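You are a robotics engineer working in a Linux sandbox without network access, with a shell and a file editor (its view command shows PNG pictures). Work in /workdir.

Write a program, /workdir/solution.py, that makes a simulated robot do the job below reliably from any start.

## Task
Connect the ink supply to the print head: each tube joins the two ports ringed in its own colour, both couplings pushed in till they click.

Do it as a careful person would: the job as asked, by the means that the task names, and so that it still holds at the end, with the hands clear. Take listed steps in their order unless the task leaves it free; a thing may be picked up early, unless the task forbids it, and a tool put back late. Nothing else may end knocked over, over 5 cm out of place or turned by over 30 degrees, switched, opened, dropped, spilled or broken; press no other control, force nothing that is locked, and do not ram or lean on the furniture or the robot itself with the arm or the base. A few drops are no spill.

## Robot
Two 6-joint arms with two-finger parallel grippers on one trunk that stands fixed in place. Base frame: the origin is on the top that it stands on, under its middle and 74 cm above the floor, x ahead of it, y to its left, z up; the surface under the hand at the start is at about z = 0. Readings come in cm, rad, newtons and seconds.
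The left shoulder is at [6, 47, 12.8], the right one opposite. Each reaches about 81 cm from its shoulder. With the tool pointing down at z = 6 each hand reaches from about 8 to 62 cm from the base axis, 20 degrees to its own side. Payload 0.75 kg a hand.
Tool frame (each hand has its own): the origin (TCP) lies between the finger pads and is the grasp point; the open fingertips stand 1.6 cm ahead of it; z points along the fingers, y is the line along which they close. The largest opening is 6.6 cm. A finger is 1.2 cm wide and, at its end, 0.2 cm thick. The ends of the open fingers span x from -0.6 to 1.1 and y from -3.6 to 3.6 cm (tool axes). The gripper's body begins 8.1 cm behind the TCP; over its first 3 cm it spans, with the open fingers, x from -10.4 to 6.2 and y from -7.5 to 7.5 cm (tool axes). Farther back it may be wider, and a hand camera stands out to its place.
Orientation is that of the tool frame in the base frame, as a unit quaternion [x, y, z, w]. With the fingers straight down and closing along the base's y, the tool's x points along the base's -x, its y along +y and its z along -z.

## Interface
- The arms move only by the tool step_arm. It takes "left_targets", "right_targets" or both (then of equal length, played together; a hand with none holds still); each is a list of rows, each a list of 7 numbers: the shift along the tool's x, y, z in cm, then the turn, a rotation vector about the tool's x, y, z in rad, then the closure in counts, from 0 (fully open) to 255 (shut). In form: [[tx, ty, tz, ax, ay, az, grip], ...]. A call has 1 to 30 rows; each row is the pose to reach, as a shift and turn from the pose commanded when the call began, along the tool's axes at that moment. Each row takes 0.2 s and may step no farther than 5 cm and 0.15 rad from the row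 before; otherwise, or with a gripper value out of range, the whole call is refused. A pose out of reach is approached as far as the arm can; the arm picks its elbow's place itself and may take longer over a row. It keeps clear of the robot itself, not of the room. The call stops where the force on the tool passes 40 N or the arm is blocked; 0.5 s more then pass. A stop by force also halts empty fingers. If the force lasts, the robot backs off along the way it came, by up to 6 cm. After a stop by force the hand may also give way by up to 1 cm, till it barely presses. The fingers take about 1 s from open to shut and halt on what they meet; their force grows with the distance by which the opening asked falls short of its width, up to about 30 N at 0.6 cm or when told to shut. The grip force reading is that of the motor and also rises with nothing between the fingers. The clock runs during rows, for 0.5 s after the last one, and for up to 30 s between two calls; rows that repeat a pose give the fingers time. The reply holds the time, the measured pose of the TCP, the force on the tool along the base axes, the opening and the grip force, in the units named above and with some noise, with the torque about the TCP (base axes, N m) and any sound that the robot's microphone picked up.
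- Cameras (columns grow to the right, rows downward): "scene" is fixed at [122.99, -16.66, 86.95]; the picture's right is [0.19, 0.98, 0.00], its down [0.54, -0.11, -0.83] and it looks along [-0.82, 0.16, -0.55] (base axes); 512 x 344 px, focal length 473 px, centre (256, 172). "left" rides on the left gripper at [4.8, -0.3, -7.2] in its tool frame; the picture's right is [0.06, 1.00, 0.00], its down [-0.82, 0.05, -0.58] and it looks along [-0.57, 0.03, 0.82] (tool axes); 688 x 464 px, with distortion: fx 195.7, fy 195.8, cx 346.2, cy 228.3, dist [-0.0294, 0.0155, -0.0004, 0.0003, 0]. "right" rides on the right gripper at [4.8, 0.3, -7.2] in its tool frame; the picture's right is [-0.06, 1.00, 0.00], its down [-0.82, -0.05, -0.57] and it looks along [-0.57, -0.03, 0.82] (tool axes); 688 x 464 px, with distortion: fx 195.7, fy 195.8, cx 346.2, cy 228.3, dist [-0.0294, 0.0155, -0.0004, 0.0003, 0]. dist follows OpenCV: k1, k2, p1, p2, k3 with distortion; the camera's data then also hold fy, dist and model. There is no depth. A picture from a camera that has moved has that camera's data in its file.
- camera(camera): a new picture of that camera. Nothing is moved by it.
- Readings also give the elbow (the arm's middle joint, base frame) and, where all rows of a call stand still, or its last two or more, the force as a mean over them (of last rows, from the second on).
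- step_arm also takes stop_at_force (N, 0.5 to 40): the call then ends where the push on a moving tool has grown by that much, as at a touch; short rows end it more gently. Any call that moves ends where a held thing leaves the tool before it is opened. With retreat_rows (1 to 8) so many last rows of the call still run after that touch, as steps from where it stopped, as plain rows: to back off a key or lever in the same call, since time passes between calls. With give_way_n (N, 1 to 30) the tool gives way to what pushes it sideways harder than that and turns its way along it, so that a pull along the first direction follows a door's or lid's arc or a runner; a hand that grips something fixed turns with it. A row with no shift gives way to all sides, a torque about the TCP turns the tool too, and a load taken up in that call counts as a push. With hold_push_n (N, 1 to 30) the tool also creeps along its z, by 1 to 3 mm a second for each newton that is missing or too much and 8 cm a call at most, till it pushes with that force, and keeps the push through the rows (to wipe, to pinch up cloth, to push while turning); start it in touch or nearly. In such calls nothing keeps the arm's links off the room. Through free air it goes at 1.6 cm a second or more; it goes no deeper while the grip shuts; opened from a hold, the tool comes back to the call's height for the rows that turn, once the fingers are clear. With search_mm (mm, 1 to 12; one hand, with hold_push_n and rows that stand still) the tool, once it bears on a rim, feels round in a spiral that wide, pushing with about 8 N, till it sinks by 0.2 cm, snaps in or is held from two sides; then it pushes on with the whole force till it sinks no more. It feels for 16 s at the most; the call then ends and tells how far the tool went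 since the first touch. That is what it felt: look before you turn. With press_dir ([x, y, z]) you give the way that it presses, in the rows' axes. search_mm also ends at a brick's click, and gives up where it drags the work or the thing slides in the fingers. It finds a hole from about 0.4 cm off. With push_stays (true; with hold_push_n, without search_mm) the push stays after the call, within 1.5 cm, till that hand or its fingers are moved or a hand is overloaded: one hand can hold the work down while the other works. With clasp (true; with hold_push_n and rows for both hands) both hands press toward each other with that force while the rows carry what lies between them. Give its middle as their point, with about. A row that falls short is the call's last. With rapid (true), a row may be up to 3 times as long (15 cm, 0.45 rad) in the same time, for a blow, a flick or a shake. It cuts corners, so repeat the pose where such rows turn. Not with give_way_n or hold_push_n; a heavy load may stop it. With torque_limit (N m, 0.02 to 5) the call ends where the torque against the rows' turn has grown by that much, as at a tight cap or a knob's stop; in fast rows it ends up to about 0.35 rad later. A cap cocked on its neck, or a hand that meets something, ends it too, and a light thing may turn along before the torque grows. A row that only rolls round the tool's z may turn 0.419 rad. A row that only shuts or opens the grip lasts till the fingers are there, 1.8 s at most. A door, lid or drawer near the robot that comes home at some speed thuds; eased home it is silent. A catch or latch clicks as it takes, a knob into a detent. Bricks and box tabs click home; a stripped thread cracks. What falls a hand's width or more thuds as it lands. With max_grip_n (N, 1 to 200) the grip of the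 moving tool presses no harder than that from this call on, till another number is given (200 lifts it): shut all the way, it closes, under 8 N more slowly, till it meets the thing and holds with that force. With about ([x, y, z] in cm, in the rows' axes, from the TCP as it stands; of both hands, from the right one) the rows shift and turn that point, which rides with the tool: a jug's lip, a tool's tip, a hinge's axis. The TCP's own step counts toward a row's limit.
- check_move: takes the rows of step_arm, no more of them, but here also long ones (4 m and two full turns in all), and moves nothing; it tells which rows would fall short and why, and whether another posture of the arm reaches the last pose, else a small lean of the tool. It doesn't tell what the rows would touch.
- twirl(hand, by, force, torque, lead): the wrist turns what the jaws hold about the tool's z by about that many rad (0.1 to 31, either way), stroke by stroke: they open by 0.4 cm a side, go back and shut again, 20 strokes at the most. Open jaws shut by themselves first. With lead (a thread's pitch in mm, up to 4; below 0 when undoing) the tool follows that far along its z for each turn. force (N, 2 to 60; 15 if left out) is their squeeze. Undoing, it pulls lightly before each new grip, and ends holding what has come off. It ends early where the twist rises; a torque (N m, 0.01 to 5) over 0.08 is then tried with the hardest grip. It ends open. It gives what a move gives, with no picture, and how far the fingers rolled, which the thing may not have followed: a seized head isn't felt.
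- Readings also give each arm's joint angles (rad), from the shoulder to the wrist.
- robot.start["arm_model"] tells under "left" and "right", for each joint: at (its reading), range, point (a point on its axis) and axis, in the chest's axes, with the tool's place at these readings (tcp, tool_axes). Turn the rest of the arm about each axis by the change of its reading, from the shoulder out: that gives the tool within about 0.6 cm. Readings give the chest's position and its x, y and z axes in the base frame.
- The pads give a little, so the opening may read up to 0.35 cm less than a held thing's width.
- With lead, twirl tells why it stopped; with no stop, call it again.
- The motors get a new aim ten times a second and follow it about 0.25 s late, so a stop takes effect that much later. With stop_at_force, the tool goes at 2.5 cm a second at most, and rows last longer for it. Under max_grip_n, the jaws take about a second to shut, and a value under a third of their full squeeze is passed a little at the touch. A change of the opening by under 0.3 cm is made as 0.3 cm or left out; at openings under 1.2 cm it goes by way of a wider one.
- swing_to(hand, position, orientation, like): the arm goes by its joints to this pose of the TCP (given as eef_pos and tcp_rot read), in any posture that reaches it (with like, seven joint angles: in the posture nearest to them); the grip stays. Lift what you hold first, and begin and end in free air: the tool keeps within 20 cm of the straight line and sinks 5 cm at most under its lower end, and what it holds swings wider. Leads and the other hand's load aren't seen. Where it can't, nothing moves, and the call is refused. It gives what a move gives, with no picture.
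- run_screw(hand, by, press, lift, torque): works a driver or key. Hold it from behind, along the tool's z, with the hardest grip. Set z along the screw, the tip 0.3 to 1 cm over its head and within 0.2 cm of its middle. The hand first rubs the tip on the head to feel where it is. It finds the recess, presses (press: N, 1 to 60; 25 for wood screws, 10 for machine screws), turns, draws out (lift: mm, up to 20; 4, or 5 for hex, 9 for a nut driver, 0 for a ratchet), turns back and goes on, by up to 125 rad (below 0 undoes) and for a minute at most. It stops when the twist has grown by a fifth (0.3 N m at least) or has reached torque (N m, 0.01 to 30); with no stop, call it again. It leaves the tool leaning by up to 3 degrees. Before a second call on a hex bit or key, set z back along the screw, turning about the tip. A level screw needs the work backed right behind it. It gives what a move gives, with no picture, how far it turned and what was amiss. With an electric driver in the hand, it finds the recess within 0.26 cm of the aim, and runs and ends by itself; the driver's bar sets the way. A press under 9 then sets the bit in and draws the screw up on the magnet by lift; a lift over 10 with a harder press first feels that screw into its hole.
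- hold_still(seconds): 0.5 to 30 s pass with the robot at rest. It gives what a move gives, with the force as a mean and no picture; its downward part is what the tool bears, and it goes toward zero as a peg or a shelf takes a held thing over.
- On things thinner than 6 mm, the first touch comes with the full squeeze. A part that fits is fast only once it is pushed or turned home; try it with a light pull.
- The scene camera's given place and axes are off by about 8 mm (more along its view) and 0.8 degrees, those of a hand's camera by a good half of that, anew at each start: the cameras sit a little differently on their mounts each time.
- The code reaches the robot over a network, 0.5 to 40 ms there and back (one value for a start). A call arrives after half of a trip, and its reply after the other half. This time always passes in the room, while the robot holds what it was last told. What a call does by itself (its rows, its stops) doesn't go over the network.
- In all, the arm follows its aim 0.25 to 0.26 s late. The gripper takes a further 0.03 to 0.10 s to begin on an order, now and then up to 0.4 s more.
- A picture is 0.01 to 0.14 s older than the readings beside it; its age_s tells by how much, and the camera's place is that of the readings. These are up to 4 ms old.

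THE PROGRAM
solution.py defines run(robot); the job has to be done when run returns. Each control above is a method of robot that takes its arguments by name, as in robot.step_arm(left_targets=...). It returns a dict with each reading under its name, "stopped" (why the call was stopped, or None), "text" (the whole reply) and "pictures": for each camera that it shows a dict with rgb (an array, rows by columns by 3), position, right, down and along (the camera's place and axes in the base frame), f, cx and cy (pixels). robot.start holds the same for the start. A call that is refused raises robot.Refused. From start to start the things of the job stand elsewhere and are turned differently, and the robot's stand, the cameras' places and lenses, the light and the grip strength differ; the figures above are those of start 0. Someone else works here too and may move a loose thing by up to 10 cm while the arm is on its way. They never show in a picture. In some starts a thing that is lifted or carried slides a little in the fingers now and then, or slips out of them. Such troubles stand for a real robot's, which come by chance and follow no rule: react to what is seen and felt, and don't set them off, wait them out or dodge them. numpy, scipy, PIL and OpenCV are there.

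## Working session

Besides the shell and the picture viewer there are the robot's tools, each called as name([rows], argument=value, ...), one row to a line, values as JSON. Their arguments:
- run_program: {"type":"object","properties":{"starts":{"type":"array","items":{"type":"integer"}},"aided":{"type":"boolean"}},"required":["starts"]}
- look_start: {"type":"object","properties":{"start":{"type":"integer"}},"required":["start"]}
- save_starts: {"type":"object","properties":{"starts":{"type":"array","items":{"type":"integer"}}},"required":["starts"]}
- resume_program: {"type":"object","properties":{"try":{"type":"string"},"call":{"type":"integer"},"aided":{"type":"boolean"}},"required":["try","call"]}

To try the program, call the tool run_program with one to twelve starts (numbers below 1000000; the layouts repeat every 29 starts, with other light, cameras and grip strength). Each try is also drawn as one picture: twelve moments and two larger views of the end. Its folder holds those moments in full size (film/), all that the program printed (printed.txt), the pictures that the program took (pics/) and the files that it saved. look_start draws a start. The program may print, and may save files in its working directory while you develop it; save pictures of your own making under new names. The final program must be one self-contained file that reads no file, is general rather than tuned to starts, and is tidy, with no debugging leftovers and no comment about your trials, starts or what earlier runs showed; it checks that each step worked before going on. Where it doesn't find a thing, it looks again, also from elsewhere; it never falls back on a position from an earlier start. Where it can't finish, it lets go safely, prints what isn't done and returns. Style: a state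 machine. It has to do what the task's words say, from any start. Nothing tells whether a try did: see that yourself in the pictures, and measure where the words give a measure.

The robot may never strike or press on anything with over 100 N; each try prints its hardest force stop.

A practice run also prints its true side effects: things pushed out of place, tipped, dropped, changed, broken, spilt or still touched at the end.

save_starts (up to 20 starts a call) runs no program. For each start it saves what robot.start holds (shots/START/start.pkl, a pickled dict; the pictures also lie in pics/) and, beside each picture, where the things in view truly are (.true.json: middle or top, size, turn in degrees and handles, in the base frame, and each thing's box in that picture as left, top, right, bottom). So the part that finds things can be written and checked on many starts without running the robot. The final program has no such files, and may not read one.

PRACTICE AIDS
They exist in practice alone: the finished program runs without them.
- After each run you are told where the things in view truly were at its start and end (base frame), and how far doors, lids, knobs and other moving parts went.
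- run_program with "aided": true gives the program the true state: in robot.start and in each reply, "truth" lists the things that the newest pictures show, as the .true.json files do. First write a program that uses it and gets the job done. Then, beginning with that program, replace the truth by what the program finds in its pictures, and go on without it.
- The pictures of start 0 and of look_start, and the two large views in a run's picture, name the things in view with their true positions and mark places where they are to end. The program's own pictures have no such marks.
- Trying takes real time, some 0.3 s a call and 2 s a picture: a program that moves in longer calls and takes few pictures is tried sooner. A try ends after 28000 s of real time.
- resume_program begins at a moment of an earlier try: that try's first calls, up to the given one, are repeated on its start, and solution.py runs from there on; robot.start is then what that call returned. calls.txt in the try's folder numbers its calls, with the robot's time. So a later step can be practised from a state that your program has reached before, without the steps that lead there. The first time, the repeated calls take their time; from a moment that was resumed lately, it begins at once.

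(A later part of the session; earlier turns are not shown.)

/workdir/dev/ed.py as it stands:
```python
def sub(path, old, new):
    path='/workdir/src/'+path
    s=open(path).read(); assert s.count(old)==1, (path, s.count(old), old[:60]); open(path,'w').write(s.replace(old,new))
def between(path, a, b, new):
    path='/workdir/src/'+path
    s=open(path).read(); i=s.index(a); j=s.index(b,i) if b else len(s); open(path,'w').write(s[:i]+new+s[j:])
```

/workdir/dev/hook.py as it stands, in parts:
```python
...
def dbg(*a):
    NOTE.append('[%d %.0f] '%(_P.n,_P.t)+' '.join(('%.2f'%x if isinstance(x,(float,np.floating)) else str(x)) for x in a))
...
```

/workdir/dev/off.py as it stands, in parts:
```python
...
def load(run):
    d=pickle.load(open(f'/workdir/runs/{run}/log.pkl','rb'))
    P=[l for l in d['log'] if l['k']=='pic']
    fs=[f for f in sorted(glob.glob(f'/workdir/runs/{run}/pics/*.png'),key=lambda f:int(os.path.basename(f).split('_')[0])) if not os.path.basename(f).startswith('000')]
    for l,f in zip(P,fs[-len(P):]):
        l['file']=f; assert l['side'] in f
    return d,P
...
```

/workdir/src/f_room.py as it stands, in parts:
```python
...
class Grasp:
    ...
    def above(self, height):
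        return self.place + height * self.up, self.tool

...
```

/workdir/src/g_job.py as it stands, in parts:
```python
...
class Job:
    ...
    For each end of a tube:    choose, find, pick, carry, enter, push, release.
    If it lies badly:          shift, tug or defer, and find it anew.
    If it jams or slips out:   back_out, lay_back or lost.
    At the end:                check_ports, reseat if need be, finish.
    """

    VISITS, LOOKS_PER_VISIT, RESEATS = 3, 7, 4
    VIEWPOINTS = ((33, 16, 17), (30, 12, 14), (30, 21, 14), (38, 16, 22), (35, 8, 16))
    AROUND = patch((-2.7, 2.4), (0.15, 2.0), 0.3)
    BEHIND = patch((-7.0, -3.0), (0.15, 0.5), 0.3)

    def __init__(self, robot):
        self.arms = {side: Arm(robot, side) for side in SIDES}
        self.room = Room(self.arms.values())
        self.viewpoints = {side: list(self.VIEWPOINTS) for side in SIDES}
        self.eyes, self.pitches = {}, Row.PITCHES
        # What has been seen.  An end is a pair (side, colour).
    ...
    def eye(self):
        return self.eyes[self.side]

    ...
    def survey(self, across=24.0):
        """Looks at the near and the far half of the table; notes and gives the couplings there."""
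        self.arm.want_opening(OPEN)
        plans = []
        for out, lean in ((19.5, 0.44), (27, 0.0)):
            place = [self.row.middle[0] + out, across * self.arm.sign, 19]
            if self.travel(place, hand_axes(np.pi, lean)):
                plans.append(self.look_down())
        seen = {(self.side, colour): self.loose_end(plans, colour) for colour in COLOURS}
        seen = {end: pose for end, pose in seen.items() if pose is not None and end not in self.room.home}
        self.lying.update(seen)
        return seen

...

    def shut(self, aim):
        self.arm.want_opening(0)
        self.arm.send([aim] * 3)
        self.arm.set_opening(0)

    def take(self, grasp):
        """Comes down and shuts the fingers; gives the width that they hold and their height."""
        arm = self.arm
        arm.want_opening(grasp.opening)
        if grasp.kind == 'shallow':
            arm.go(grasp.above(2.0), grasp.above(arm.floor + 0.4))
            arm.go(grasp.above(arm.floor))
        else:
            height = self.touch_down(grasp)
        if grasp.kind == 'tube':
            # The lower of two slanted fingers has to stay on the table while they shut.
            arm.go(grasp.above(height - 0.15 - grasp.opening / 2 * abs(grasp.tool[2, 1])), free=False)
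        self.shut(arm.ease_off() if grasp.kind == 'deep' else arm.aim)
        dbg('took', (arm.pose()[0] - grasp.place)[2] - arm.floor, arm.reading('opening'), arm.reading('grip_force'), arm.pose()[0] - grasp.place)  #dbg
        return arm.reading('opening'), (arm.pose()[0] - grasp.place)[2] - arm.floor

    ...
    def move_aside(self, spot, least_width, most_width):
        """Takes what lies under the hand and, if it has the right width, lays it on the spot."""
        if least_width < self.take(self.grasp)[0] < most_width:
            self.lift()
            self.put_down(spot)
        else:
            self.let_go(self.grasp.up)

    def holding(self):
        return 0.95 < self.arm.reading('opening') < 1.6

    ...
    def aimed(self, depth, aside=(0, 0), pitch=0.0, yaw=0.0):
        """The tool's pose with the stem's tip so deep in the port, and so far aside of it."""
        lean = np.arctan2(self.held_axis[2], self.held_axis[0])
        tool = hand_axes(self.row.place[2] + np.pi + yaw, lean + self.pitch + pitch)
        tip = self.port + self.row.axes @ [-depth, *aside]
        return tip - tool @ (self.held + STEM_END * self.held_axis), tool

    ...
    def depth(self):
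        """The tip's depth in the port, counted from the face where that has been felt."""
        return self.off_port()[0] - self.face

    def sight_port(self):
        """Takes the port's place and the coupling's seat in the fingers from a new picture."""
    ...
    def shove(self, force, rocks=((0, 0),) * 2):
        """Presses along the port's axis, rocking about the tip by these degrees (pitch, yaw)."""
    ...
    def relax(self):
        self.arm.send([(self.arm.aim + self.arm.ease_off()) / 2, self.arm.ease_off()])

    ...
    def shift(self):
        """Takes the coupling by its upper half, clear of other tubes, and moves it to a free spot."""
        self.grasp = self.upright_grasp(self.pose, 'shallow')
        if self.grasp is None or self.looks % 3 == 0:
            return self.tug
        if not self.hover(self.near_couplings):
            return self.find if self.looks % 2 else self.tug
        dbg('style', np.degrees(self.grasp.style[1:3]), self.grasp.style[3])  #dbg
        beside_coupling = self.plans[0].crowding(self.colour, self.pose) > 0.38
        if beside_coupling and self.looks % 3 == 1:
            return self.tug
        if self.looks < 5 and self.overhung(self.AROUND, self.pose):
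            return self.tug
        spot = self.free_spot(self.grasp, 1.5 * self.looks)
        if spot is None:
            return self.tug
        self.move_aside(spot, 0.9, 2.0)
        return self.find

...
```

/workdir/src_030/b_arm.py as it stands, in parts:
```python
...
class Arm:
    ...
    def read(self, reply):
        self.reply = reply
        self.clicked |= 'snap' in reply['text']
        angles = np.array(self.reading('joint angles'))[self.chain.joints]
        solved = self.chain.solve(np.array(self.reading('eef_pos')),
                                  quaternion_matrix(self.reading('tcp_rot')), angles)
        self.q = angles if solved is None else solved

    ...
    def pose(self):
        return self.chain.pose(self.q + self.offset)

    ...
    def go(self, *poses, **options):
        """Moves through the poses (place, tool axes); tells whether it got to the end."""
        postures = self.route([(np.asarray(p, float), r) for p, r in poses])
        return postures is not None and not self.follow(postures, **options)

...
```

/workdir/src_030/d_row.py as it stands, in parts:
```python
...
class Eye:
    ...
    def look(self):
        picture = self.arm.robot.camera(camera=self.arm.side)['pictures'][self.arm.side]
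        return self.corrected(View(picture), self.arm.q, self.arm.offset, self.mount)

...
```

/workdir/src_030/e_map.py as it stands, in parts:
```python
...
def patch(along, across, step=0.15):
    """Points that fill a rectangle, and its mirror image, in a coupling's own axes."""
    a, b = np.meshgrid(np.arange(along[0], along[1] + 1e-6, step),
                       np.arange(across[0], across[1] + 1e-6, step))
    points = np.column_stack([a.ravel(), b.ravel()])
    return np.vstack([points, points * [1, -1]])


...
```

```bash
cd /workdir && sed -n 77,118p src/f_room.py; cat src/b_arm.py | sed -n 1,160p; python3 - <<'E'
import pickle
for run,t0,t1 in (('031_start3046',529,549),('030_start3026',630,650),('031_start3069',600,621)):
    d=pickle.load(open(f'/workdir/runs/{run}/log.pkl','rb'))
    print(run)
    for l in d['log']:
        if l['k']=='step' and t0<l['read']['time']<t1:
            s=l['side'];r=l['read']
            print(r['time'], r[s+'_eef_pos'], r[s+'_opening'], r[s+'_grip_force'], r[s+'_contact_force'], (r['stopped'] or '')[:70])
E
```

```text
class Grasp:
    """A way to come down on a thing whose middle lies at this pose (x, y, heading).

    A 'deep' grasp takes a coupling with the fingertips on the table, a 'shallow' one with
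    the fingertips above any tube beside it; a 'tube' grasp takes a tube, whose coupling
    lies by lead ahead of it.
    """

    HOVER = 6.0
    OPENINGS = {'deep': 2.8, 'shallow': 2.3, 'tube': 1.7}

    def __init__(self, pose, kind='deep', lean=LEAN, roll=0.0, flipped=False, lead=0.0):
        self.pose, self.style = np.array(pose, float), (kind, lean, roll, flipped, lead)
        self.kind, self.opening, self.flipped, self.lead = kind, self.OPENINGS[kind], flipped, lead
        self.coupling = self.pose + lead * level(pose[2])
        heading = pose[2] + np.pi * flipped
        self.tool = hand_axes(heading, lean, roll)
        self.up = rotation(level(heading) * roll) @ UP
        place = np.r_[pose[:2], TUBE_RADIUS if kind == 'tube' else BODY_RADIUS] - self.tool @ [0.17, 0, 1.3]
        if kind == 'tube':
            # Of two slanted fingers the lower comes down close by the tube, or the upper passes over it.
            place += 1.3 * self.tool[2, 1] * self.tool[:, 1]
        spare = (place + finger_ends(self.opening) @ self.tool.T)[:, 2].min()
        self.place = place - self.up * (min(spare, 0) if kind == 'shallow' else spare) / self.up[2]

    def above(self, height):
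        return self.place + height * self.up, self.tool

    def moved(self, pose):
        return Grasp(pose, *self.style)

    def clearance(self, arm, room):
        """The least gap on the way down; negative where it is out of reach."""
        gaps = []
        for height, opening in ((0, self.opening), (3, self.opening), (self.HOVER, OPEN)):
            q = arm.posture(*self.above(height))
            gaps.append(-1.0 if q is None else room.clearance(arm, q, opening))
            if gaps[-1] < 0:
                break
        return min(gaps)


# ---------------------------------------------------------------- one arm

class Arm:
    """An arm with soft, sticking joints whose readings are off by constant angles.

    q holds the joint readings, q + offset the true angles and aim the commanded ones.
    A joint that moves trails its aim by sag + direction * slack; both are learnt.
    """

    STIFFNESS = np.array([50.0, 190.0, 160.0, 70.0, 55.0, 12.0])

    def __init__(self, robot, side):
        self.robot, self.side, self.sign = robot, side, SIDES[side]
        self.chain = Chain(robot.start['arm_model'][side], robot.start['chest position'])
        self.offset = np.zeros(6)
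        self.floor = 0.0
        self.grip = 0
        self.clicked = False
        self.trail = np.array([[0, -4, 2, 0, 0, 0], [2.5, 12, 8.5, 4.5, 5.5, 3.5]]).T * 1e-3
        self.trail_cov = np.array([np.diag([4e-3, 0.3 * s]) ** 2 for s in self.trail[:, 1]])
        self.read(robot.start)
        self.aim = self.q.copy()

    def read(self, reply):
        self.reply = reply
        self.clicked |= 'snap' in reply['text']
        angles = np.array(self.reading('joint angles'))[self.chain.joints]
        solved = self.chain.solve(np.array(self.reading('eef_pos')),
                                  quaternion_matrix(self.reading('tcp_rot')), angles)
        self.q = angles if solved is None else solved

    def reading(self, name):
        return self.reply[f'{self.side}_{name}']

    def pose(self):
        return self.chain.pose(self.q + self.offset)

    def posture(self, place, tool, seed=None):
        """Joint readings, within the limits, at which the tool truly has this pose."""
        if seed is None:
            seed = self.chain.rest.copy()
            wrist = place - 20 * tool[:, 2] - self.chain.points[0]
            rest_wrist = self.chain.points[4] - self.chain.points[0]
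            seed[0] -= wrapped(np.arctan2(wrist[1], wrist[0])
                               - np.arctan2(rest_wrist[1], rest_wrist[0]))
            turn = self.chain.pose(seed)[1].T @ tool
            seed[5] += np.arctan2(turn[1, 0] - turn[0, 1], turn[0, 0] + turn[1, 1])
        q = self.chain.solve(np.asarray(place, float), tool, seed + self.offset)
        if q is None:
            return None
        q = q - self.offset
        q[5] = wrapped(q[5])
        margin = np.array([0.05, 0.05, 0.2, 0.05, 0.03, 0.05])
        low, high = self.chain.limits.T
        return q if np.all((q > low + margin) & (q < high - margin)) and q[4] > 0.15 else None

    def send(self, aims, **options):
        """Plays the aims as rows; returns why the arm was stopped, if it was."""
        rows = []
        for aim in aims:
            before = rows[-1] if rows else self.aim
            (p0, r0), (p1, r1) = self.chain.pose(before), self.chain.pose(aim)
            count = int(max(np.linalg.norm(p1 - p0) / 4.4, np.abs(aim - before).max() / 0.2,
                            np.linalg.norm(rotation_vector(r0.T @ r1)) / 0.135)) + 1
            rows += [before + (aim - before) * (k + 1) / count for k in range(count)]
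        for first in range(0, len(rows), 30):
            place, tool = self.chain.pose(self.aim)
            batch = rows[first:first + 30]
            targets = [[*map(float, tool.T @ (p - place)), *map(float, rotation_vector(tool.T @ r)),
                        self.grip] for p, r in map(self.chain.pose, batch)]
            self.read(self.robot.step_arm(**{f'{self.side}_targets': targets}, **options))
            reset = self.reply['stopped'] or 'now the measured one' in self.reply['text']
            self.aim = self.q.copy() if reset else batch[-1]
            trace(self)  #dbg
            if self.reply['stopped']:
                return self.reply['stopped']
        return None

    def lead(self, start, goal, otherwise):
        """By how much each aim has to lead for its joint to get from start to goal."""
        way = goal - start
        moving = self.trail[:, 0] + np.sign(way) * self.trail[:, 1]
        return np.where(np.abs(way) > 1.2e-3, moving, otherwise)

    def learn(self, moved, last_way):
        for j in range(6):
            self.trail_cov[j, 0, 0] += (3e-4 + 4e-3 * np.abs(moved).max()) ** 2
            if abs(moved[j]) > 2.5e-3 and abs(last_way[j]) > 2.5e-3:
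                row = np.array([1.0, np.sign(last_way[j])])
                spread = self.trail_cov[j] @ row
                gain = spread / (row @ spread + 1.5e-3 ** 2)
                surprise = self.aim[j] - self.q[j] - row @ self.trail[j]
                self.trail[j] += gain * np.clip(surprise, -0.01, 0.01)
                self.trail_cov[j] -= np.outer(gain, spread)

    def follow(self, postures, free=True, **options):
        """Goes through the postures and comes to rest in the last one, in spite of friction."""
        start, goal = self.q.copy(), postures[-1]
        before = postures[-2] if len(postures) > 1 else start
        lead = self.lead(before, goal, self.aim - start if len(postures) == 1 else self.trail[:, 0])
        ease = goal + (before - goal) * min(0.25, 0.015 / max(np.abs(goal - before).max(), 1e-9))
        aims = [q + self.trail[:, 0] for q in postures[:-2]] + [before + lead, ease + lead, goal + lead]
        stopped = self.send(aims, **options)
        if free and not stopped:
            self.learn(self.q - start, goal - before)
        return stopped

    def route(self, poses):
        """Postures that take the TCP on straight lines through the poses, or None."""
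        postures = [self.q]
        for place, tool in poses:
            start = postures[-1]
            goal = self.posture(place, tool)
            if goal is None:
                return None
            origin, turn = self.chain.pose(start + self.offset)
            count = int(max(np.linalg.norm(place - origin) / 4.0, np.abs(goal - start).max() / 0.11,
                            np.linalg.norm(rotation_vector(turn.T @ tool)) / 0.11)) + 1
            for k in range(1, count):
                between = start + (goal - start) * k / count
                q = self.posture(origin + (place - origin) * k / count,
                                 self.chain.pose(between + self.offset)[1], between)
                if q is not None:
                    postures.append(q)
            postures.append(goal)
        return postures[1:]

    def go(self, *poses, **options):
        """Moves through the poses (place, tool axes); tells whether it got to the end."""
        postures = self.route([(np.asarray(p, float), r) for p, r in poses])
        return postures is not None and not self.follow(postures, **options)

    def want_opening(self, opening):
        """The fingers go to this opening along with the next move."""
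        self.grip = float(np.interp(opening, [0, 2.24, 3.8, OPEN], [255, 170, 110, 0]))

    def set_opening(self, opening):
        self.want_opening(opening)
        self.send([self.aim])

    def ease_off(self):
        """The aim at which the arm stays where it is without pressing."""
        return self.q + self.trail[:, 0]

    def pressing(self, q, point, force, heading=None):
        """The aim at which the arm, standing at q, bears on the point with this force.

        It also overcomes the joints' friction along the heading, or else along the force.
        """
        heading = force if heading is None else heading
        jacobian = self.chain.jacobian(q + self.offset, point)
        way = np.linalg.solve(jacobian, np.r_[heading / np.linalg.norm(heading), 0, 0, 0])
        return (q + self.trail[:, 0] + self.trail[:, 1] * np.clip(way / 0.004, -1, 1)
                + jacobian[:3].T @ force / 100 / self.STIFFNESS)
031_start3046
530.3 [38.68, 13.54, 7.28] 6.6 0.1 [1.6, -1.6, 3.8] 
531.7 [38.65, 13.82, 1.65] 2.8 0.1 [-4.1, 4.1, 2.7] 
533.1 [38.57, 13.86, 1.38] 2.8 0.0 [-3.9, 5.2, -1.0] stopped in row 4 (left hand): the force on the tool changed by as much
534.2 [38.6, 13.87, 1.46] 1.26 32.9 [5.8, -6.6, 0.1] 
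534.9 [38.6, 13.86, 1.48] 1.26 33.0 [5.8, -7.3, -0.5] 
535.8 [38.6, 13.82, 1.54] 2.36 0.0 [8.9, -12.5, -4.7] 
536.9 [38.8, 13.75, 7.14] 2.36 0.1 [1.5, -1.6, -5.5] 
539.2 [38.78, 13.93, 8.54] 2.36 0.0 [5.9, -5.4, 1.2] 
540.7 [39.1, 13.72, 3.39] 2.36 0.1 [1.4, -1.5, 4.8] 
541.8 [39.09, 13.66, 3.03] 2.36 0.1 [-4.9, 5.7, 2.6] 
543.1 [39.11, 13.65, 2.99] 1.06 33.9 [-6.0, 5.6, 4.5] 
543.8 [39.12, 13.64, 2.99] 1.06 33.1 [-6.1, 5.8, 3.2] 
545.5 [38.77, 10.64, 7.44] 0.0 25.4 [-4.6, 5.1, -2.5] stopped in row 3 (left hand): the held thing left the tool; the comman
546.8 [37.57, 14.39, 4.62] 0.0 26.2 [4.3, -3.5, 2.0] 
548.0 [37.55, 14.42, 4.57] 2.4 0.1 [5.0, -4.4, 1.6] 
030_start3026
632.2 [43.03, -11.88, 6.47] 6.6 0.1 [19.2, 24.2, -1.0] 
633.6 [43.12, -11.54, 2.41] 2.81 0.0 [0.4, 1.4, 3.6] 
634.7 [43.06, -11.8, 1.78] 2.81 0.1 [-8.6, -10.4, -3.1] stopped in row 3 (right hand): the force on the tool changed by as muc
635.9 [43.18, -11.46, 2.08] 1.23 31.3 [-2.8, -4.3, -1.3] 
636.6 [43.19, -11.44, 2.12] 1.23 31.1 [-2.9, -4.4, -0.7] 
637.6 [43.16, -11.3, 2.1] 2.33 0.0 [20.0, 24.7, -3.6] 
638.7 [43.33, -11.06, 7.21] 2.33 0.1 [0.3, 0.4, -6.3] 
640.9 [43.35, -11.71, 9.4] 2.33 0.1 [14.8, 14.3, 0.6] 
642.6 [43.88, -11.76, 3.64] 2.33 0.2 [2.7, 2.7, 5.0] 
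643.8 [43.88, -11.87, 2.97] 2.33 0.1 [1.5, 1.3, 4.9] 
645.1 [43.81, -11.85, 2.95] 1.09 31.0 [-1.4, -0.5, 4.8] 
645.9 [43.81, -11.85, 2.95] 1.09 30.9 [-1.1, -1.4, 4.8] 
647.3 [43.81, -10.43, 5.3] 0.0 22.4 [7.6, 7.3, 1.6] stopped in row 3 (right hand): the held thing left the tool; the comma
649.6 [39.55, -25.89, 4.69] 0.0 22.6 [3.3, 2.7, 3.7] 
031_start3069
601.3 [42.89, -11.09, 7.44] 6.59 0.0 [8.0, 12.1, 2.0] 
602.7 [42.48, -11.66, 1.91] 2.82 0.0 [-2.8, -3.2, 3.1] 
603.9 [42.56, -11.78, 1.17] 2.78 0.1 [6.8, 8.0, -0.8] stopped in row 3 (right hand): the force on the tool changed by as muc
605.0 [42.29, -11.63, 1.41] 1.25 32.7 [-7.0, -8.4, 0.0] 
605.7 [42.3, -11.62, 1.43] 1.25 33.1 [-6.2, -8.2, 0.5] 
606.7 [42.29, -11.65, 1.22] 2.37 0.0 [10.9, 14.0, -1.2] 
607.8 [42.06, -11.42, 6.17] 2.37 0.0 [3.4, 4.3, -7.0] 
610.7 [42.55, -12.18, 7.47] 2.37 0.1 [6.7, 6.4, 1.6] 
612.1 [42.08, -11.65, 3.08] 2.37 0.0 [1.4, 0.3, 3.7] 
613.2 [42.12, -11.46, 2.56] 2.37 0.0 [-7.2, -7.0, 2.3] 
614.6 [42.26, -11.45, 2.61] 1.06 32.9 [-7.3, -8.1, 1.6] 
615.3 [42.27, -11.45, 2.61] 1.06 33.0 [-7.0, -6.7, 2.1] 
617.0 [42.32, -8.48, 9.04] 1.06 33.1 [-5.1, -5.5, -0.5] 
619.7 [39.42, -26.5, 4.61] 0.0 26.5 [-2.5, -0.8, -0.2] stopped in row 9 (right hand): the held thing left the tool; the comma
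620.8 [39.42, -26.5, 4.61] 2.4 0.1 [-2.8, -1.9, -0.5] 
```

```bash
cd /workdir && cat > dev/t30.py <<'E'
import re,glob,sys,numpy as np
rows=[];deep=[]
for f in sorted(glob.glob('/workdir/runs/*/notes.txt')):
    run=f.split('/')[3]
    if int(run[:3])<int(sys.argv[1]): continue
    L=open(f).read().split('\n'); state=None; close=None
    for i,l in enumerate(L):
        m=re.match(r'\[(\d+) (\d+)\] STATE (\w+)',l)
        if m: state=m.group(3)
        m=re.search(r'\] close \[\s*([-\d.]+)\s+([-\d.]+).*\] ([\d.]+)$',l)
        if m: close=tuple(map(float,m.groups()))
        m=re.search(r'\] took ([-\d.]+) ([\d.]+)',l)
        if m and state=='shift':
            put=re.search(r'put ([\d.]+)',' '.join(L[i+1:i+3]))
            rows.append((float(m.group(1)),float(m.group(2)),float(put.group(1)) if put else -1,close,run,l[:10]))
        if m and state=='pick': deep.append((float(m.group(1)),float(m.group(2)),close,run,l[:10]))
print(len(rows),'shallow; heights',np.percentile([r[0] for r in rows],[5,25,50,75,95]))
for r in sorted(rows):
    if r[0]>0.2 or r[1]<1.2 or r[1]>1.32 or r[2]<1.1: print(r)
print(len(deep),'deep',np.percentile([r[0] for r in deep],[5,25,50,75,95]))
for r in sorted(deep):
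    if r[0]>0.18: print(r)
E
python3 dev/t30.py 23
```

```text
351 shallow; heights [-0.15  -0.08  -0.02   0.035  0.24 ]
(-0.08, 1.46, 0.0, (19.75, -15.22, 0.19), '028_start3028', '[80 108] t')
(-0.08, 1.49, 1.43, (19.57, -15.27, 0.2), '029_start3028', '[80 107] t')
(-0.07, 1.51, 1.46, (19.6, -15.28, 0.2), '026_start3028', '[80 108] t')
(0.21, 1.26, 1.26, (41.04, -17.24, 0.0), '023_start2009', '[745 1020]')
(0.22, 1.25, 1.25, (19.97, -33.08, 0.0), '030_start3038', '[91 122] t')
(0.23, 1.25, 1.22, (37.62, 14.61, 0.0), '031_start3065', '[481 656] ')
(0.24, 1.24, 1.24, (41.89, 30.04, 0.02), '023_start2009', '[795 1086]')
(0.24, 1.26, 1.26, (37.48, 14.73, 0.19), '031_start3042', '[315 410] ')
(0.24, 1.26, 1.26, (40.16, -16.87, 0.12), '031_start3041', '[462 604] ')
(0.24, 1.26, 1.26, (42.7, -15.05, 0.0), '031_start3043', '[531 700] ')
(0.25, 1.24, 1.24, (22.02, 15.39, 0.14), '026_start3032', '[173 224] ')
(0.25, 1.25, 1.25, (43.25, -17.12, 0.0), '026_start3036', '[604 836] ')
(0.3, 1.25, 1.25, (40.15, 13.56, 0.19), '026_start3021', '[337 435] ')
(0.38, 1.21, 1.21, (27.19, -25.36, 0.15), '026_start3016', '[245 325] ')
(0.38, 1.25, 1.25, (36.08, -29.3, 0.23), '026_start3020', '[311 404] ')
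(0.42, 1.16, 0.0, (22.2, 17.93, 0.37), '029_start3028', '[104 139] ')
(0.49, 1.22, 1.22, (40.42, -13.72, 0.0), '026_start3023', '[487 642] ')
(0.55, 1.16, 1.16, (42.75, -12.72, 0.0), '031_start3040', '[468 615] ')
(0.58, 1.09, 0.0, (44.07, -13.03, 0.0), '030_start3026', '[490 646] ')
(0.59, 1.06, 0.0, (40.04, 15.4, 0.0), '031_start3046', '[429 544] ')
(0.64, 0.97, 0.0, (24.17, -25.42, 0.3), '026_start3016', '[262 348] ')
(0.67, 1.06, 0.0, (41.73, -12.61, 0.0), '031_start3069', '[470 615] ')
(0.81, 0.0, -1, (36.79, -23.14, 0.37), '023_start2007', '[173 244] ')
(0.85, 0.0, -1, (36.69, -23.09, 0.27), '023_start2007', '[187 265] ')
(0.98, 0.0, -1, (41.34, -13.74, 0.0), '026_start3034', '[445 591] ')
(0.98, 0.0, -1, (43.55, -13.44, 0.01), '023_start2011', '[458 620] ')
(1.03, 0.0, -1, (42.51, -16.78, 0.0), '026_start3021', '[516 671] ')
707 deep [-0.26 -0.18 -0.12 -0.04  0.2 ]
(0.19, 1.22, (32.36, -16.23, 0.0), '030_start3024', '[347 465] ')
(0.19, 1.24, (30.44, 29.65, 0.03), '023_start2012', '[147 207] ')
(0.2, 1.22, (32.9, -27.23, 0.0), '031_start3040', '[329 436] ')
(0.2, 1.25, (36.04, 27.1, 0.0), '023_start2020', '[447 606] ')
(0.2, 1.25, (37.07, -22.03, 0.0), '023_start2020', '[572 766] ')
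(0.2, 1.25, (42.66, -13.04, 0.0), '031_start3040', '[460 606] ')
(0.2, 1.26, (29.48, 30.23, 0.0), '030_start3027', '[243 321] ')
(0.2, 1.26, (33.99, -27.36, 0.0), '030_start3018', '[598 790] ')
(0.2, 1.26, (40.05, 15.65, 0.0), '031_start3046', '[421 535] ')
(0.21, 1.25, (38.08, -25.83, 0.0), '023_start2020', '[498 673] ')
(0.22, 1.24, (25.3, -27.9, 0.0), '030_start3022', '[493 642] ')
(0.23, 1.25, (41.53, -13.93, 0.0), '026_start3034', '[437 582] ')
(0.24, 1.25, (42.9, -17.12, 0.0), '026_start3021', '[508 661] ')
(0.25, 1.26, (40.96, 25.23, 0.0), '030_start3027', '[458 599] ')
(0.25, 1.26, (41.58, 38.2, 0.0), '023_start2026', '[415 551] ')
(0.26, 1.25, (27.16, 21.56, 0.0), '026_start3021', '[123 158] ')
(0.26, 1.25, (31.8, 19.69, 0.0), '031_start3054', '[354 465] ')
(0.26, 1.25, (43.15, -17.3, 0.0), '026_start3036', '[596 827] ')
(0.26, 1.26, (25.95, -16.28, 0.3), '030_start3018', '[434 581] ')
(0.27, 1.22, (41.96, 30.26, 0.0), '023_start2009', '[787 1076]')
(0.29, 1.22, (41.75, 30.91, 0.0), '024_start2009', '[521 698] ')
(0.29, 1.26, (39.24, -29.12, 0.0), '030_start3018', '[834 1103]')
(0.29, 1.28, (36.54, -25.11, 0.0), '026_start3036', '[201 271] ')
(0.3, 1.22, (38.44, -20.86, 0.0), '026_start3020', '[415 538] ')
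(0.3, 1.25, (29.78, 23.04, 0.0), '026_start3020', '[259 338] ')
(0.3, 1.25, (39.73, -26.42, 0.0), '031_start3060', '[689 897] ')
(0.32, 1.22, (40.55, -13.96, 0.0), '026_start3023', '[479 633] ')
(0.32, 1.27, (29.37, 18.32, 0.09), '023_start2012', '[436 664] ')
(0.33, 1.24, (27.45, 26.77, 0.03), '026_start3017', '[362 478] ')
(0.33, 1.26, (27.86, 21.29, 0.04), '030_start3018', '[296 399] ')
(0.35, 1.26, (26.72, -28.32, 0.01), '030_start3033', '[220 300] ')
(0.36, 1.24, (43.56, -13.56, 0.0), '023_start2011', '[450 610] ')
(0.37, 1.25, (31.43, -23.69, 0.0), '026_start3025', '[288 374] ')
(0.37, 1.26, (38.44, 30.63, 0.0), '030_start3024', '[448 594] ')
(0.38, 1.25, (41.76, -23.41, 0.0), '023_start2020', '[549 737] ')
(0.39, 1.24, (42.9, -15.34, 0.0), '031_start3043', '[523 690] ')
(0.41, 1.26, (41.24, -17.83, 0.0), '023_start2009', '[737 1011]')
(0.44, 1.22, (41.11, -31.96, 0.0), '030_start3037', '[400 510] ')
(0.45, 1.25, (40.88, -24.44, 0.0), '031_start3069', '[328 434] ')
(0.52, 1.22, (30.05, 25.77, 0.0), '030_start3033', '[295 399] ')
(0.53, 1.25, (43.58, -15.8, 0.0), '026_start3025', '[420 540] ')
(0.65, 1.23, (43.8, -13.34, 0.0), '030_start3026', '[482 637] ')
```

```bash
cd /workdir && cp -r src src_031 && python3 - <<'E'
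import sys; sys.path.insert(0,'dev')
from ed import *
sub('g_job.py', """    def shut(self, aim):
""", """    def come_down(self, grasp):
        \"\"\"Lowers the fingertips to the grasp, making up for what the joints' friction holds back.\"\"\"
        arm, height = self.arm, self.arm.floor
        arm.go(grasp.above(2.0), grasp.above(height + 0.4))
        for _ in range(3):
            arm.go(grasp.above(height), free=False)
            excess = (arm.pose()[0] - grasp.place)[2] - arm.floor
            dbg('down', excess)  #dbg
            if excess < 0.15:
                break
            height -= min(excess, 0.4)

    def shut(self, aim):
""")
sub('g_job.py', """            arm.go(grasp.above(2.0), grasp.above(arm.floor + 0.4))
            arm.go(grasp.above(arm.floor))
""", """            self.come_down(grasp)
""")
sub('g_job.py', "self.move_aside(spot, 0.9, 2.0)", "self.move_aside(spot, 1.12, 2.0)")
E
grep -n -B2 -A16 "def come_down" src/g_job.py
```

```text
286-        return height
287-
288:    def come_down(self, grasp):
289-        """Lowers the fingertips to the grasp, making up for what the joints' friction holds back."""
290-        arm, height = self.arm, self.arm.floor
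291-        arm.go(grasp.above(2.0), grasp.above(height + 0.4))
292-        for _ in range(3):
293-            arm.go(grasp.above(height), free=False)
294-            excess = (arm.pose()[0] - grasp.place)[2] - arm.floor
295-            dbg('down', excess)  #dbg
296-            if excess < 0.15:
297-                break
298-            height -= min(excess, 0.4)
299-
300-    def shut(self, aim):
301-        self.arm.want_opening(0)
302-        self.arm.send([aim] * 3)
303-        self.arm.set_opening(0)
304-
```

```bash
cd /workdir && cat > dev/t31.py <<'E'
import re,glob,sys,collections
n=collections.Counter(); s=collections.Counter(); st=collections.Counter(); depth=collections.defaultdict(list)
att=collections.Counter(); ok=collections.Counter()
for f in sorted(glob.glob('/workdir/runs/*/notes.txt')):
    run=f.split('/')[3]
    if int(run[:3])<int(sys.argv[1]): continue
    state=None;k=0;jam=0;last=0
    for l in open(f):
        m=re.match(r'\[(\d+) (\d+)\] STATE (\w+)',l)
        if m:
            state=m.group(3);k=0
            if state=='carry': jam=0; att[0]+=1
            if state=='back_out': jam+=1; pend=True
            if state=='enter' and jam and pend: att[jam]+=1; pend=False
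            if state=='release': ok[jam]+=1
        m=re.search(r'\] shove (\d+) ([-\d.]+)',l)
        if m and state=='push':
            k+=1; n[k]+=1; s[k]+='SNAP' in l; st[k]+='stopped' in l
            if k>=5: depth[k].append((last,'*' if 'SNAP' in l else ''))
        if m: last=float(m.group(2))
for k in sorted(n): print(k,n[k],'snap',s[k],'stopped',st[k])
for k in depth: print(k,' '.join('%.2f%s'%d for d in sorted(depth[k])))
print('attempts',dict(att),'ok',dict(ok))
E
python3 dev/t31.py 23
```

```text
1 691 snap 0 stopped 0
2 691 snap 1 stopped 0
3 686 snap 518 stopped 0
4 157 snap 82 stopped 0
5 51 snap 22 stopped 0
6 29 snap 5 stopped 0
7 22 snap 0 stopped 1
8 12 snap 0 stopped 4
5 0.25 0.25 0.27* 0.30* 0.32 0.34 0.35 0.39 0.41 0.41* 0.41* 0.42 0.42 0.42 0.42* 0.43 0.44 0.44 0.44 0.45 0.45* 0.45* 0.46 0.46 0.46* 0.46* 0.47* 0.47* 0.48* 0.49 0.49 0.50* 0.51* 0.51* 0.51* 0.53 0.55* 0.57* 0.58 0.60 0.60* 0.61 0.61 0.65* 0.68 0.68* 0.68* 0.71 0.80 0.81 0.88
6 0.39 0.42 0.45 0.48 0.51 0.51 0.55 0.59 0.60 0.60* 0.61 0.62 0.64* 0.67 0.68 0.69 0.69* 0.73 0.76* 0.77 0.78* 0.80 0.81 0.82 0.83 0.88 0.91 0.91 1.28
7 0.36 0.40 0.49 0.50 0.50 0.58 0.58 0.58 0.60 0.61 0.64 0.67 0.67 0.75 0.77 0.83 0.83 0.88 1.03 1.18 1.22 1.25
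8 0.38 0.47 0.60 0.60 0.62 0.71 0.72 0.91 1.10 1.25 1.25 1.28
attempts {0: 664, 1: 22, 2: 11, 3: 1} ok {0: 621, 1: 13}
```

```bash
cd /workdir && grep -n "yaw\|jams\|self.pitch\b" src/*.py | grep -v "^src/d_row" | cut -c1-190
```

```text
src/g_job.py:11:    If it jams or slips out:   back_out, lay_back or lost.
src/g_job.py:36:        self.aims, self.aside, self.pitch, self.face = [], np.zeros(2), 0.0, 0.0
src/g_job.py:37:        self.jams, self.gap, self.latched = 0, 0.0, False
src/g_job.py:355:    def aimed(self, depth, aside=(0, 0), pitch=0.0, yaw=0.0):
src/g_job.py:358:        tool = hand_axes(self.row.place[2] + np.pi + yaw, lean + self.pitch + pitch)
src/g_job.py:387:        """Presses along the port's axis, rocking about the tip by these degrees (pitch, yaw)."""
src/g_job.py:628:        self.pitch, self.jams, self.latched, self.arm.clicked = 0.0, 0, False, False
src/g_job.py:684:        self.jams += 2 * (self.depth() > 1.05)
src/g_job.py:694:        self.jams, self.latched = self.jams + 1, False
src/g_job.py:695:        if self.jams > 2:
src/g_job.py:698:        self.pitch = -self.pitch or np.copysign(0.12, self.aside[1])
src/g_job.py:772:        self.aside, self.pitch, self.face, self.jams, self.looks = np.zeros(2), 0.0, 0.0, 0, 0
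```

```bash
cd /workdir && sed -n 353,400p src/g_job.py | cut -c1-130; sed -n 622,705p src/g_job.py | cut -c1-130; sed -n 762,790p src/g_job.py | cut -c1-130
```

```text
    # ------------------------------------------------------------ at the port

    def aimed(self, depth, aside=(0, 0), pitch=0.0, yaw=0.0):
        """The tool's pose with the stem's tip so deep in the port, and so far aside of it."""
        lean = np.arctan2(self.held_axis[2], self.held_axis[0])
        tool = hand_axes(self.row.place[2] + np.pi + yaw, lean + self.pitch + pitch)
        tip = self.port + self.row.axes @ [-depth, *aside]
        return tip - tool @ (self.held + STEM_END * self.held_axis), tool

    def off_port(self):
        """The tip's depth in the port and its distance aside of it (along the row, up)."""
        place, tool = self.arm.pose()
        out, *aside = (place + tool @ (self.held + STEM_END * self.held_axis) - self.port) @ self.row.axes
        return -out, np.array(aside)

    def depth(self):
        """The tip's depth in the port, counted from the face where that has been felt."""
        return self.off_port()[0] - self.face

    def sight_port(self):
        """Takes the port's place and the coupling's seat in the fingers from a new picture."""
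        view, self.face = self.eye.look(), 0.0
        sighting = sight_row(view, self.row, 0.15)
        if sighting:
            seen, port = sighting[0], self.row.port(self.colour)
            error = view.place + view.axes @ seen.axes.T @ (port - seen.place) - port
            self.port = port + error * [0.5, 1.0, 0.5] + self.port_error[self.side]
        place, tool = self.arm.pose()
        slide = front_edge(view, place + tool @ self.held, tool @ self.held_axis)
        if slide is not None:
            self.held = self.held + slide * self.held_axis
        dbg('sight', sighting and error, slide, *self.off_port(), self.arm.reading('opening'), truth_of(self.colour, self.port))  

    def shove(self, force, rocks=((0, 0),) * 2):
        """Presses along the port's axis, rocking about the tip by these degrees (pitch, yaw)."""
        arm = self.arm
        depth, aside = self.off_port()
        postures = [arm.posture(*self.aimed(depth, aside, *np.radians(rock))) for rock in rocks]
        aims = [arm.pressing(q, self.port, -force * self.row.out) for q in postures if q is not None]
        if aims:
            arm.send([(arm.aim + aims[0]) / 2] + aims)
        dbg('shove', force, *self.off_port(), np.degrees(rotation_vector(arm.pose()[1] @ self.aimed(0)[1].T)), arm.reading('contac

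    def feel_round(self, radius):
        """Slides the lightly pressed tip round a small circle, for it to drop into the hole."""
        arm, depth = self.arm, self.off_port()[0]
        angles = self.arm.sign * np.pi / 2 + np.arange(9) * np.pi / 4
        asides = [self.aside, *(self.aside + radius * np.column_stack([np.sin(angles), np.cos(angles)]))]
        self.visits[self.end] -= 1
        return self.choose

    def carry(self):
        """Brings the coupling before its port and aims anew from there."""
        self.port = self.row.port(self.colour) + self.port_error[self.side]
        self.pitch, self.jams, self.latched, self.arm.clicked = 0.0, 0, False, False
        arrived = self.holding() and self.travel(*self.aimed(-3.2, (0, 1.2)), height=8)
        if not self.holding():
            return self.lost
        if not arrived:
            return self.lay_back
        self.arm.go(self.aimed(-1.6))
        self.sight_port()
        self.aims = [(0, 0), (0, 0.45), (0, -0.45), (0, 0.9)]
        return self.enter

    def enter(self):
        """Feels for the hole with the stem's tip, at the next place that is to be tried."""
        if not self.aims:
            return self.lay_back
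        self.aside = np.array(self.aims.pop(0))
        arm = self.arm
        if self.off_port()[0] > -1.0:
            arm.go(self.aimed(-1.3, self.aside))
        for depth in (-0.7, -0.45, -0.25):
            arm.go(self.aimed(depth, self.aside))
            dbg('near', *self.off_port(), arm.trail.T.ravel() * 1e3)  #dbg
            if depth > -0.5 and np.abs(self.off_port()[1] - self.aside).max() < 0.06:
                break
        arm.go(self.aimed(0.0, self.aside), free=False)
        for radius in (0, 0.15, 0.3):
            if radius:
                self.feel_round(radius)
            self.shove(6)
            if not self.holding():
                return self.lost
            self.face = np.clip(self.off_port()[0], -0.2, self.face)
            if arm.clicked or self.depth() > 0.15:
                return self.push
        # The depth is too unsure to tell the face from the hole's mouth; a firmer push does.
        return self.push if self.depth() > 0.05 else self.enter

    def push(self):
        """Pushes along the port's axis, rocking about the tip if need be, till it clicks."""
        still = [(0, 0)] * 2
        for force, least_depth, rocks in (
                (8, -0.2, still), (10, 0.0, still), (12, 0.05, still), (14, 0.18, still),
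                (13, 0.28, [(2, 0), (4, 0), (6, 0), (6, 0)]),
                (13, 0.28, [(3, 0), (0, 0), (-2, 0), (-4, 0), (-6, 0), (-6, 0)]),
                (14, 0.28, [(-3, 0), (0, 0), (0, 1.5), (0, 3), (0, 0), (0, -1.5), (0, -3), (0, 0)])):
            if (self.arm.clicked or self.arm.reply['stopped'] or not self.holding()
                    or not least_depth < self.depth() < 1.3):
                break
            self.shove(force, rocks)
            if self.latched and force > 12:
                return self.release
        if self.arm.clicked:
            return self.release
        if self.depth() < 0.18 and self.aims:
            return self.enter
        # The hand can only get deeper than the port allows if the coupling gives way in the fingers.
        self.jams += 2 * (self.depth() > 1.05)
        self.eye.look()  #dbg
        return self.back_out

    def back_out(self):
        """After a jam, draws the stem out and sets it at another slant."""
        self.relax()
        self.arm.go(self.aimed(-1.6, self.aside), free=False)
        if not self.holding():
            return self.lost
        self.jams, self.latched = self.jams + 1, False
        if self.jams > 2:
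            return self.lay_back
        self.sight_port()
        self.pitch = -self.pitch or np.copysign(0.12, self.aside[1])
        self.aims = [self.aside] + [aim for aim in ((0, 0), (0, 0.3), (0, -0.3)) if aim != tuple(self.aside)]
        return self.enter

    def release(self):
        """Lets go of a coupling that is home."""
        arm = self.arm
        self.relax()
        return self.check_ports

    def reseat(self):
        """Feels for a coupling that was not seen to be home, to push it in again."""
        arm, depth = self.arm, LATCHED_DEPTH - self.gap
        self.reseats[self.end] += 1
        self.grasp = Grasp([self.row.middle[0] + 15, 26 * arm.sign, arm.sign * np.pi / 2])
        self.held = self.grasp.tool.T @ (np.r_[self.grasp.pose[:2], BODY_RADIUS] - self.grasp.place)
        self.held_axis = self.grasp.tool.T @ level(self.grasp.pose[2])
        self.port = self.row.port(self.colour) + self.port_error[self.side]
        self.aside, self.pitch, self.face, self.jams, self.looks = np.zeros(2), 0.0, 0.0, 0, 0
        self.aims, self.latched, arm.clicked = [], self.gap < LATCH_PLAY, False
        arm.want_opening(2.3)
        if not self.travel(*self.aimed(depth, (0, 4))):
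            return self.check_ports
        arm.go(self.aimed(depth, (0, 1)), self.aimed(depth))
        self.room.home.remove(self.end)
        self.visits[self.end] = min(self.visits[self.end], self.VISITS - 1)
        self.felt.add(self.end)
        self.shut(arm.ease_off())
        return self.push if self.holding() else self.lost

    def give_up(self):
        """Lays down whatever is held and draws back."""
        if self.holding():
            self.lay_back()
        self.let_go()
        return self.finish()
```

```bash
cd /workdir && python3 - <<'E'
import sys; sys.path.insert(0,'dev')
from ed import *
g='g_job.py'
sub(g,"self.jams, self.gap, self.latched = 0, 0.0, False","self.gap, self.latched = 0.0, False")
sub(g,"def aimed(self, depth, aside=(0, 0), pitch=0.0, yaw=0.0):","def aimed(self, depth, aside=(0, 0), pitch=0.0):")
sub(g,"np.pi + yaw, lean","np.pi, lean")
sub(g,"def shove(self, force, rocks=((0, 0),) * 2):","def shove(self, force, rocks=(0, 0)):")
sub(g,"rocking about the tip by these degrees (pitch, yaw).","rocking up and down about the tip by these degrees.")
sub(g,"self.aimed(depth, aside, *np.radians(rock))","self.aimed(depth, aside, np.radians(rock))")
sub(g,"self.pitch, self.jams, self.latched, self.arm.clicked = 0.0, 0, False, False","self.pitch, self.latched, self.arm.clicked = 0.0, False, False")
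between(g,"        still = [(0, 0)] * 2\n","            if (self.arm.clicked or self.arm.reply['stopped']","""        for force, least_depth, rocks in self.PUSHES:
""")
sub(g,"""    AROUND = patch(""","""    # Each push: its force, the depth that the tip must have reached, and the degrees to rock through.
    PUSHES = ((8, -0.2, (0, 0)), (10, 0.0, (0, 0)), (12, 0.05, (0, 0)), (14, 0.18, (0, 0)),
              (13, 0.28, (2, 4, 6, 6)), (13, 0.28, (3, 0, -2, -4, -6, -6)))
    AROUND = patch(""")
between(g,"        if self.depth() < 0.18 and self.aims:\n","        self.aims = [self.aside] + [aim","""        return self.enter if self.depth() < 0.18 and self.aims else self.back_out

    def back_out(self):
        \"\"\"After a jam, draws the stem out and, once in each grip, sets it at another slant.\"\"\"
        self.eye.look()  #dbg
        # The hand can only get deeper than the port allows if the coupling gives way in the fingers.
        gave_way = self.depth() > 1.05
        self.relax()
        self.arm.go(self.aimed(-1.6, self.aside), free=False)
        if not self.holding():
            return self.lost
        if gave_way or self.pitch:
            return self.lay_back
        self.sight_port()
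        self.pitch, self.latched = np.copysign(0.12, self.aside[1]), False
""")
sub(g,"self.aside, self.pitch, self.face, self.jams, self.looks = np.zeros(2), 0.0, 0.0, 0, 0","self.aside, self.pitch, self.face, self.looks = np.zeros(2), 0.0, 0.0, 0")
E
grep -n -A34 "def push" src/g_job.py; grep -n "jams" src/*.py; ./build.sh dev 2600
```

```text
668:    def push(self):
669-        """Pushes along the port's axis, rocking about the tip if need be, till it clicks."""
670-        for force, least_depth, rocks in self.PUSHES:
671-            if (self.arm.clicked or self.arm.reply['stopped'] or not self.holding()
672-                    or not least_depth < self.depth() < 1.3):
673-                break
674-            self.shove(force, rocks)
675-            if self.latched and force > 12:
676-                return self.release
677-        if self.arm.clicked:
678-            return self.release
679-        return self.enter if self.depth() < 0.18 and self.aims else self.back_out
680-
681-    def back_out(self):
682-        """After a jam, draws the stem out and, once in each grip, sets it at another slant."""
683-        self.eye.look()  #dbg
684-        # The hand can only get deeper than the port allows if the coupling gives way in the fingers.
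685-        gave_way = self.depth() > 1.05
686-        self.relax()
687-        self.arm.go(self.aimed(-1.6, self.aside), free=False)
688-        if not self.holding():
689-            return self.lost
690-        if gave_way or self.pitch:
691-            return self.lay_back
692-        self.sight_port()
693-        self.pitch, self.latched = np.copysign(0.12, self.aside[1]), False
694-        self.aims = [self.aside] + [aim for aim in ((0, 0), (0, 0.3), (0, -0.3)) if aim != tuple(self.aside)]
695-        return self.enter
696-
697-    def release(self):
698-        """Lets go of a coupling that is home."""
699-        arm = self.arm
700-        self.relax()
701-        if self.end not in self.felt:
702-            depth, aside = self.off_port()
src/g_job.py:11:    If it jams or slips out:   back_out, lay_back or lost.
1773 solution.py
```

```bash
cd /workdir && python3 - <<'E'
import re,glob,numpy as np
n=0
for f in sorted(glob.glob('runs/02[3-9]_*/notes.txt')+glob.glob('runs/03*/notes.txt')):
    st=None
    for l in open(f):
        m=re.search(r'STATE (\w+)',l)
        if m: st=m.group(1)
        m=re.search(r'close \[(.*?)\] \[(.*?)\]',l)
        if m and st in('pick','shift'):
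            n+=1
            c=np.array(m.group(2).split(),float)
            if np.hypot(*c[:2])>1.2: print(f.split('/')[1],st,l.strip())
print(n)
E
```

```text
023_start2012 shift [107 149] close [17.85 22.8   1.71] [0.76 1.54 0.01] 0.00
023_start2012 shift [122 171] close [20.71 28.71  1.56] [0.62 1.64 0.04] 0.00
023_start2012 pick [141 200] close [30.29 29.81  1.05] [0.58 2.29 0.06] 0.04
023_start2012 pick [166 236] close [33.95 29.31  0.93] [-0.01  2.01  0.05] 0.00
023_start2012 pick [224 327] close [36.39 30.91  0.37] [1.16 2.61 0.05] 0.00
023_start2012 pick [287 427] close [41.34 28.73  0.  ] [1.12 2.25 0.05] 0.00
023_start2012 pick [350 529] close [38.21 28.07  6.07] [1.16 2.36 0.05] 0.00
023_start2012 pick [430 656] close [29.19 18.64  4.89] [1.98 2.07 0.04] 0.04
023_start2012 pick [571 862] close [24.73 20.71  1.53] [0.43 2.69 0.04] 0.05
023_start2012 pick [630 946] close [21.52 18.02  2.36] [0.27 1.89 0.01] 0.00
023_start2012 pick [664 990] close [26.21 31.13  1.68] [0.66 1.58 0.05] 0.00
023_start2012 pick [724 1078] close [28.27 29.    1.46] [0.44 1.93 0.04] 0.00
023_start2012 pick [780 1163] close [29.82 26.84  1.28] [0.35 2.06 0.05] 0.00
023_start2012 pick [842 1254] close [25.96 25.18  1.43] [0.39 2.21 0.05] 0.00
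023_start2012 pick [899 1337] close [22.24 24.07  1.63] [0.01 2.16 0.06] 0.00
023_start2012 pick [956 1421] close [24.78 24.    1.45] [0.41 2.44 0.05] 0.00
1215
```

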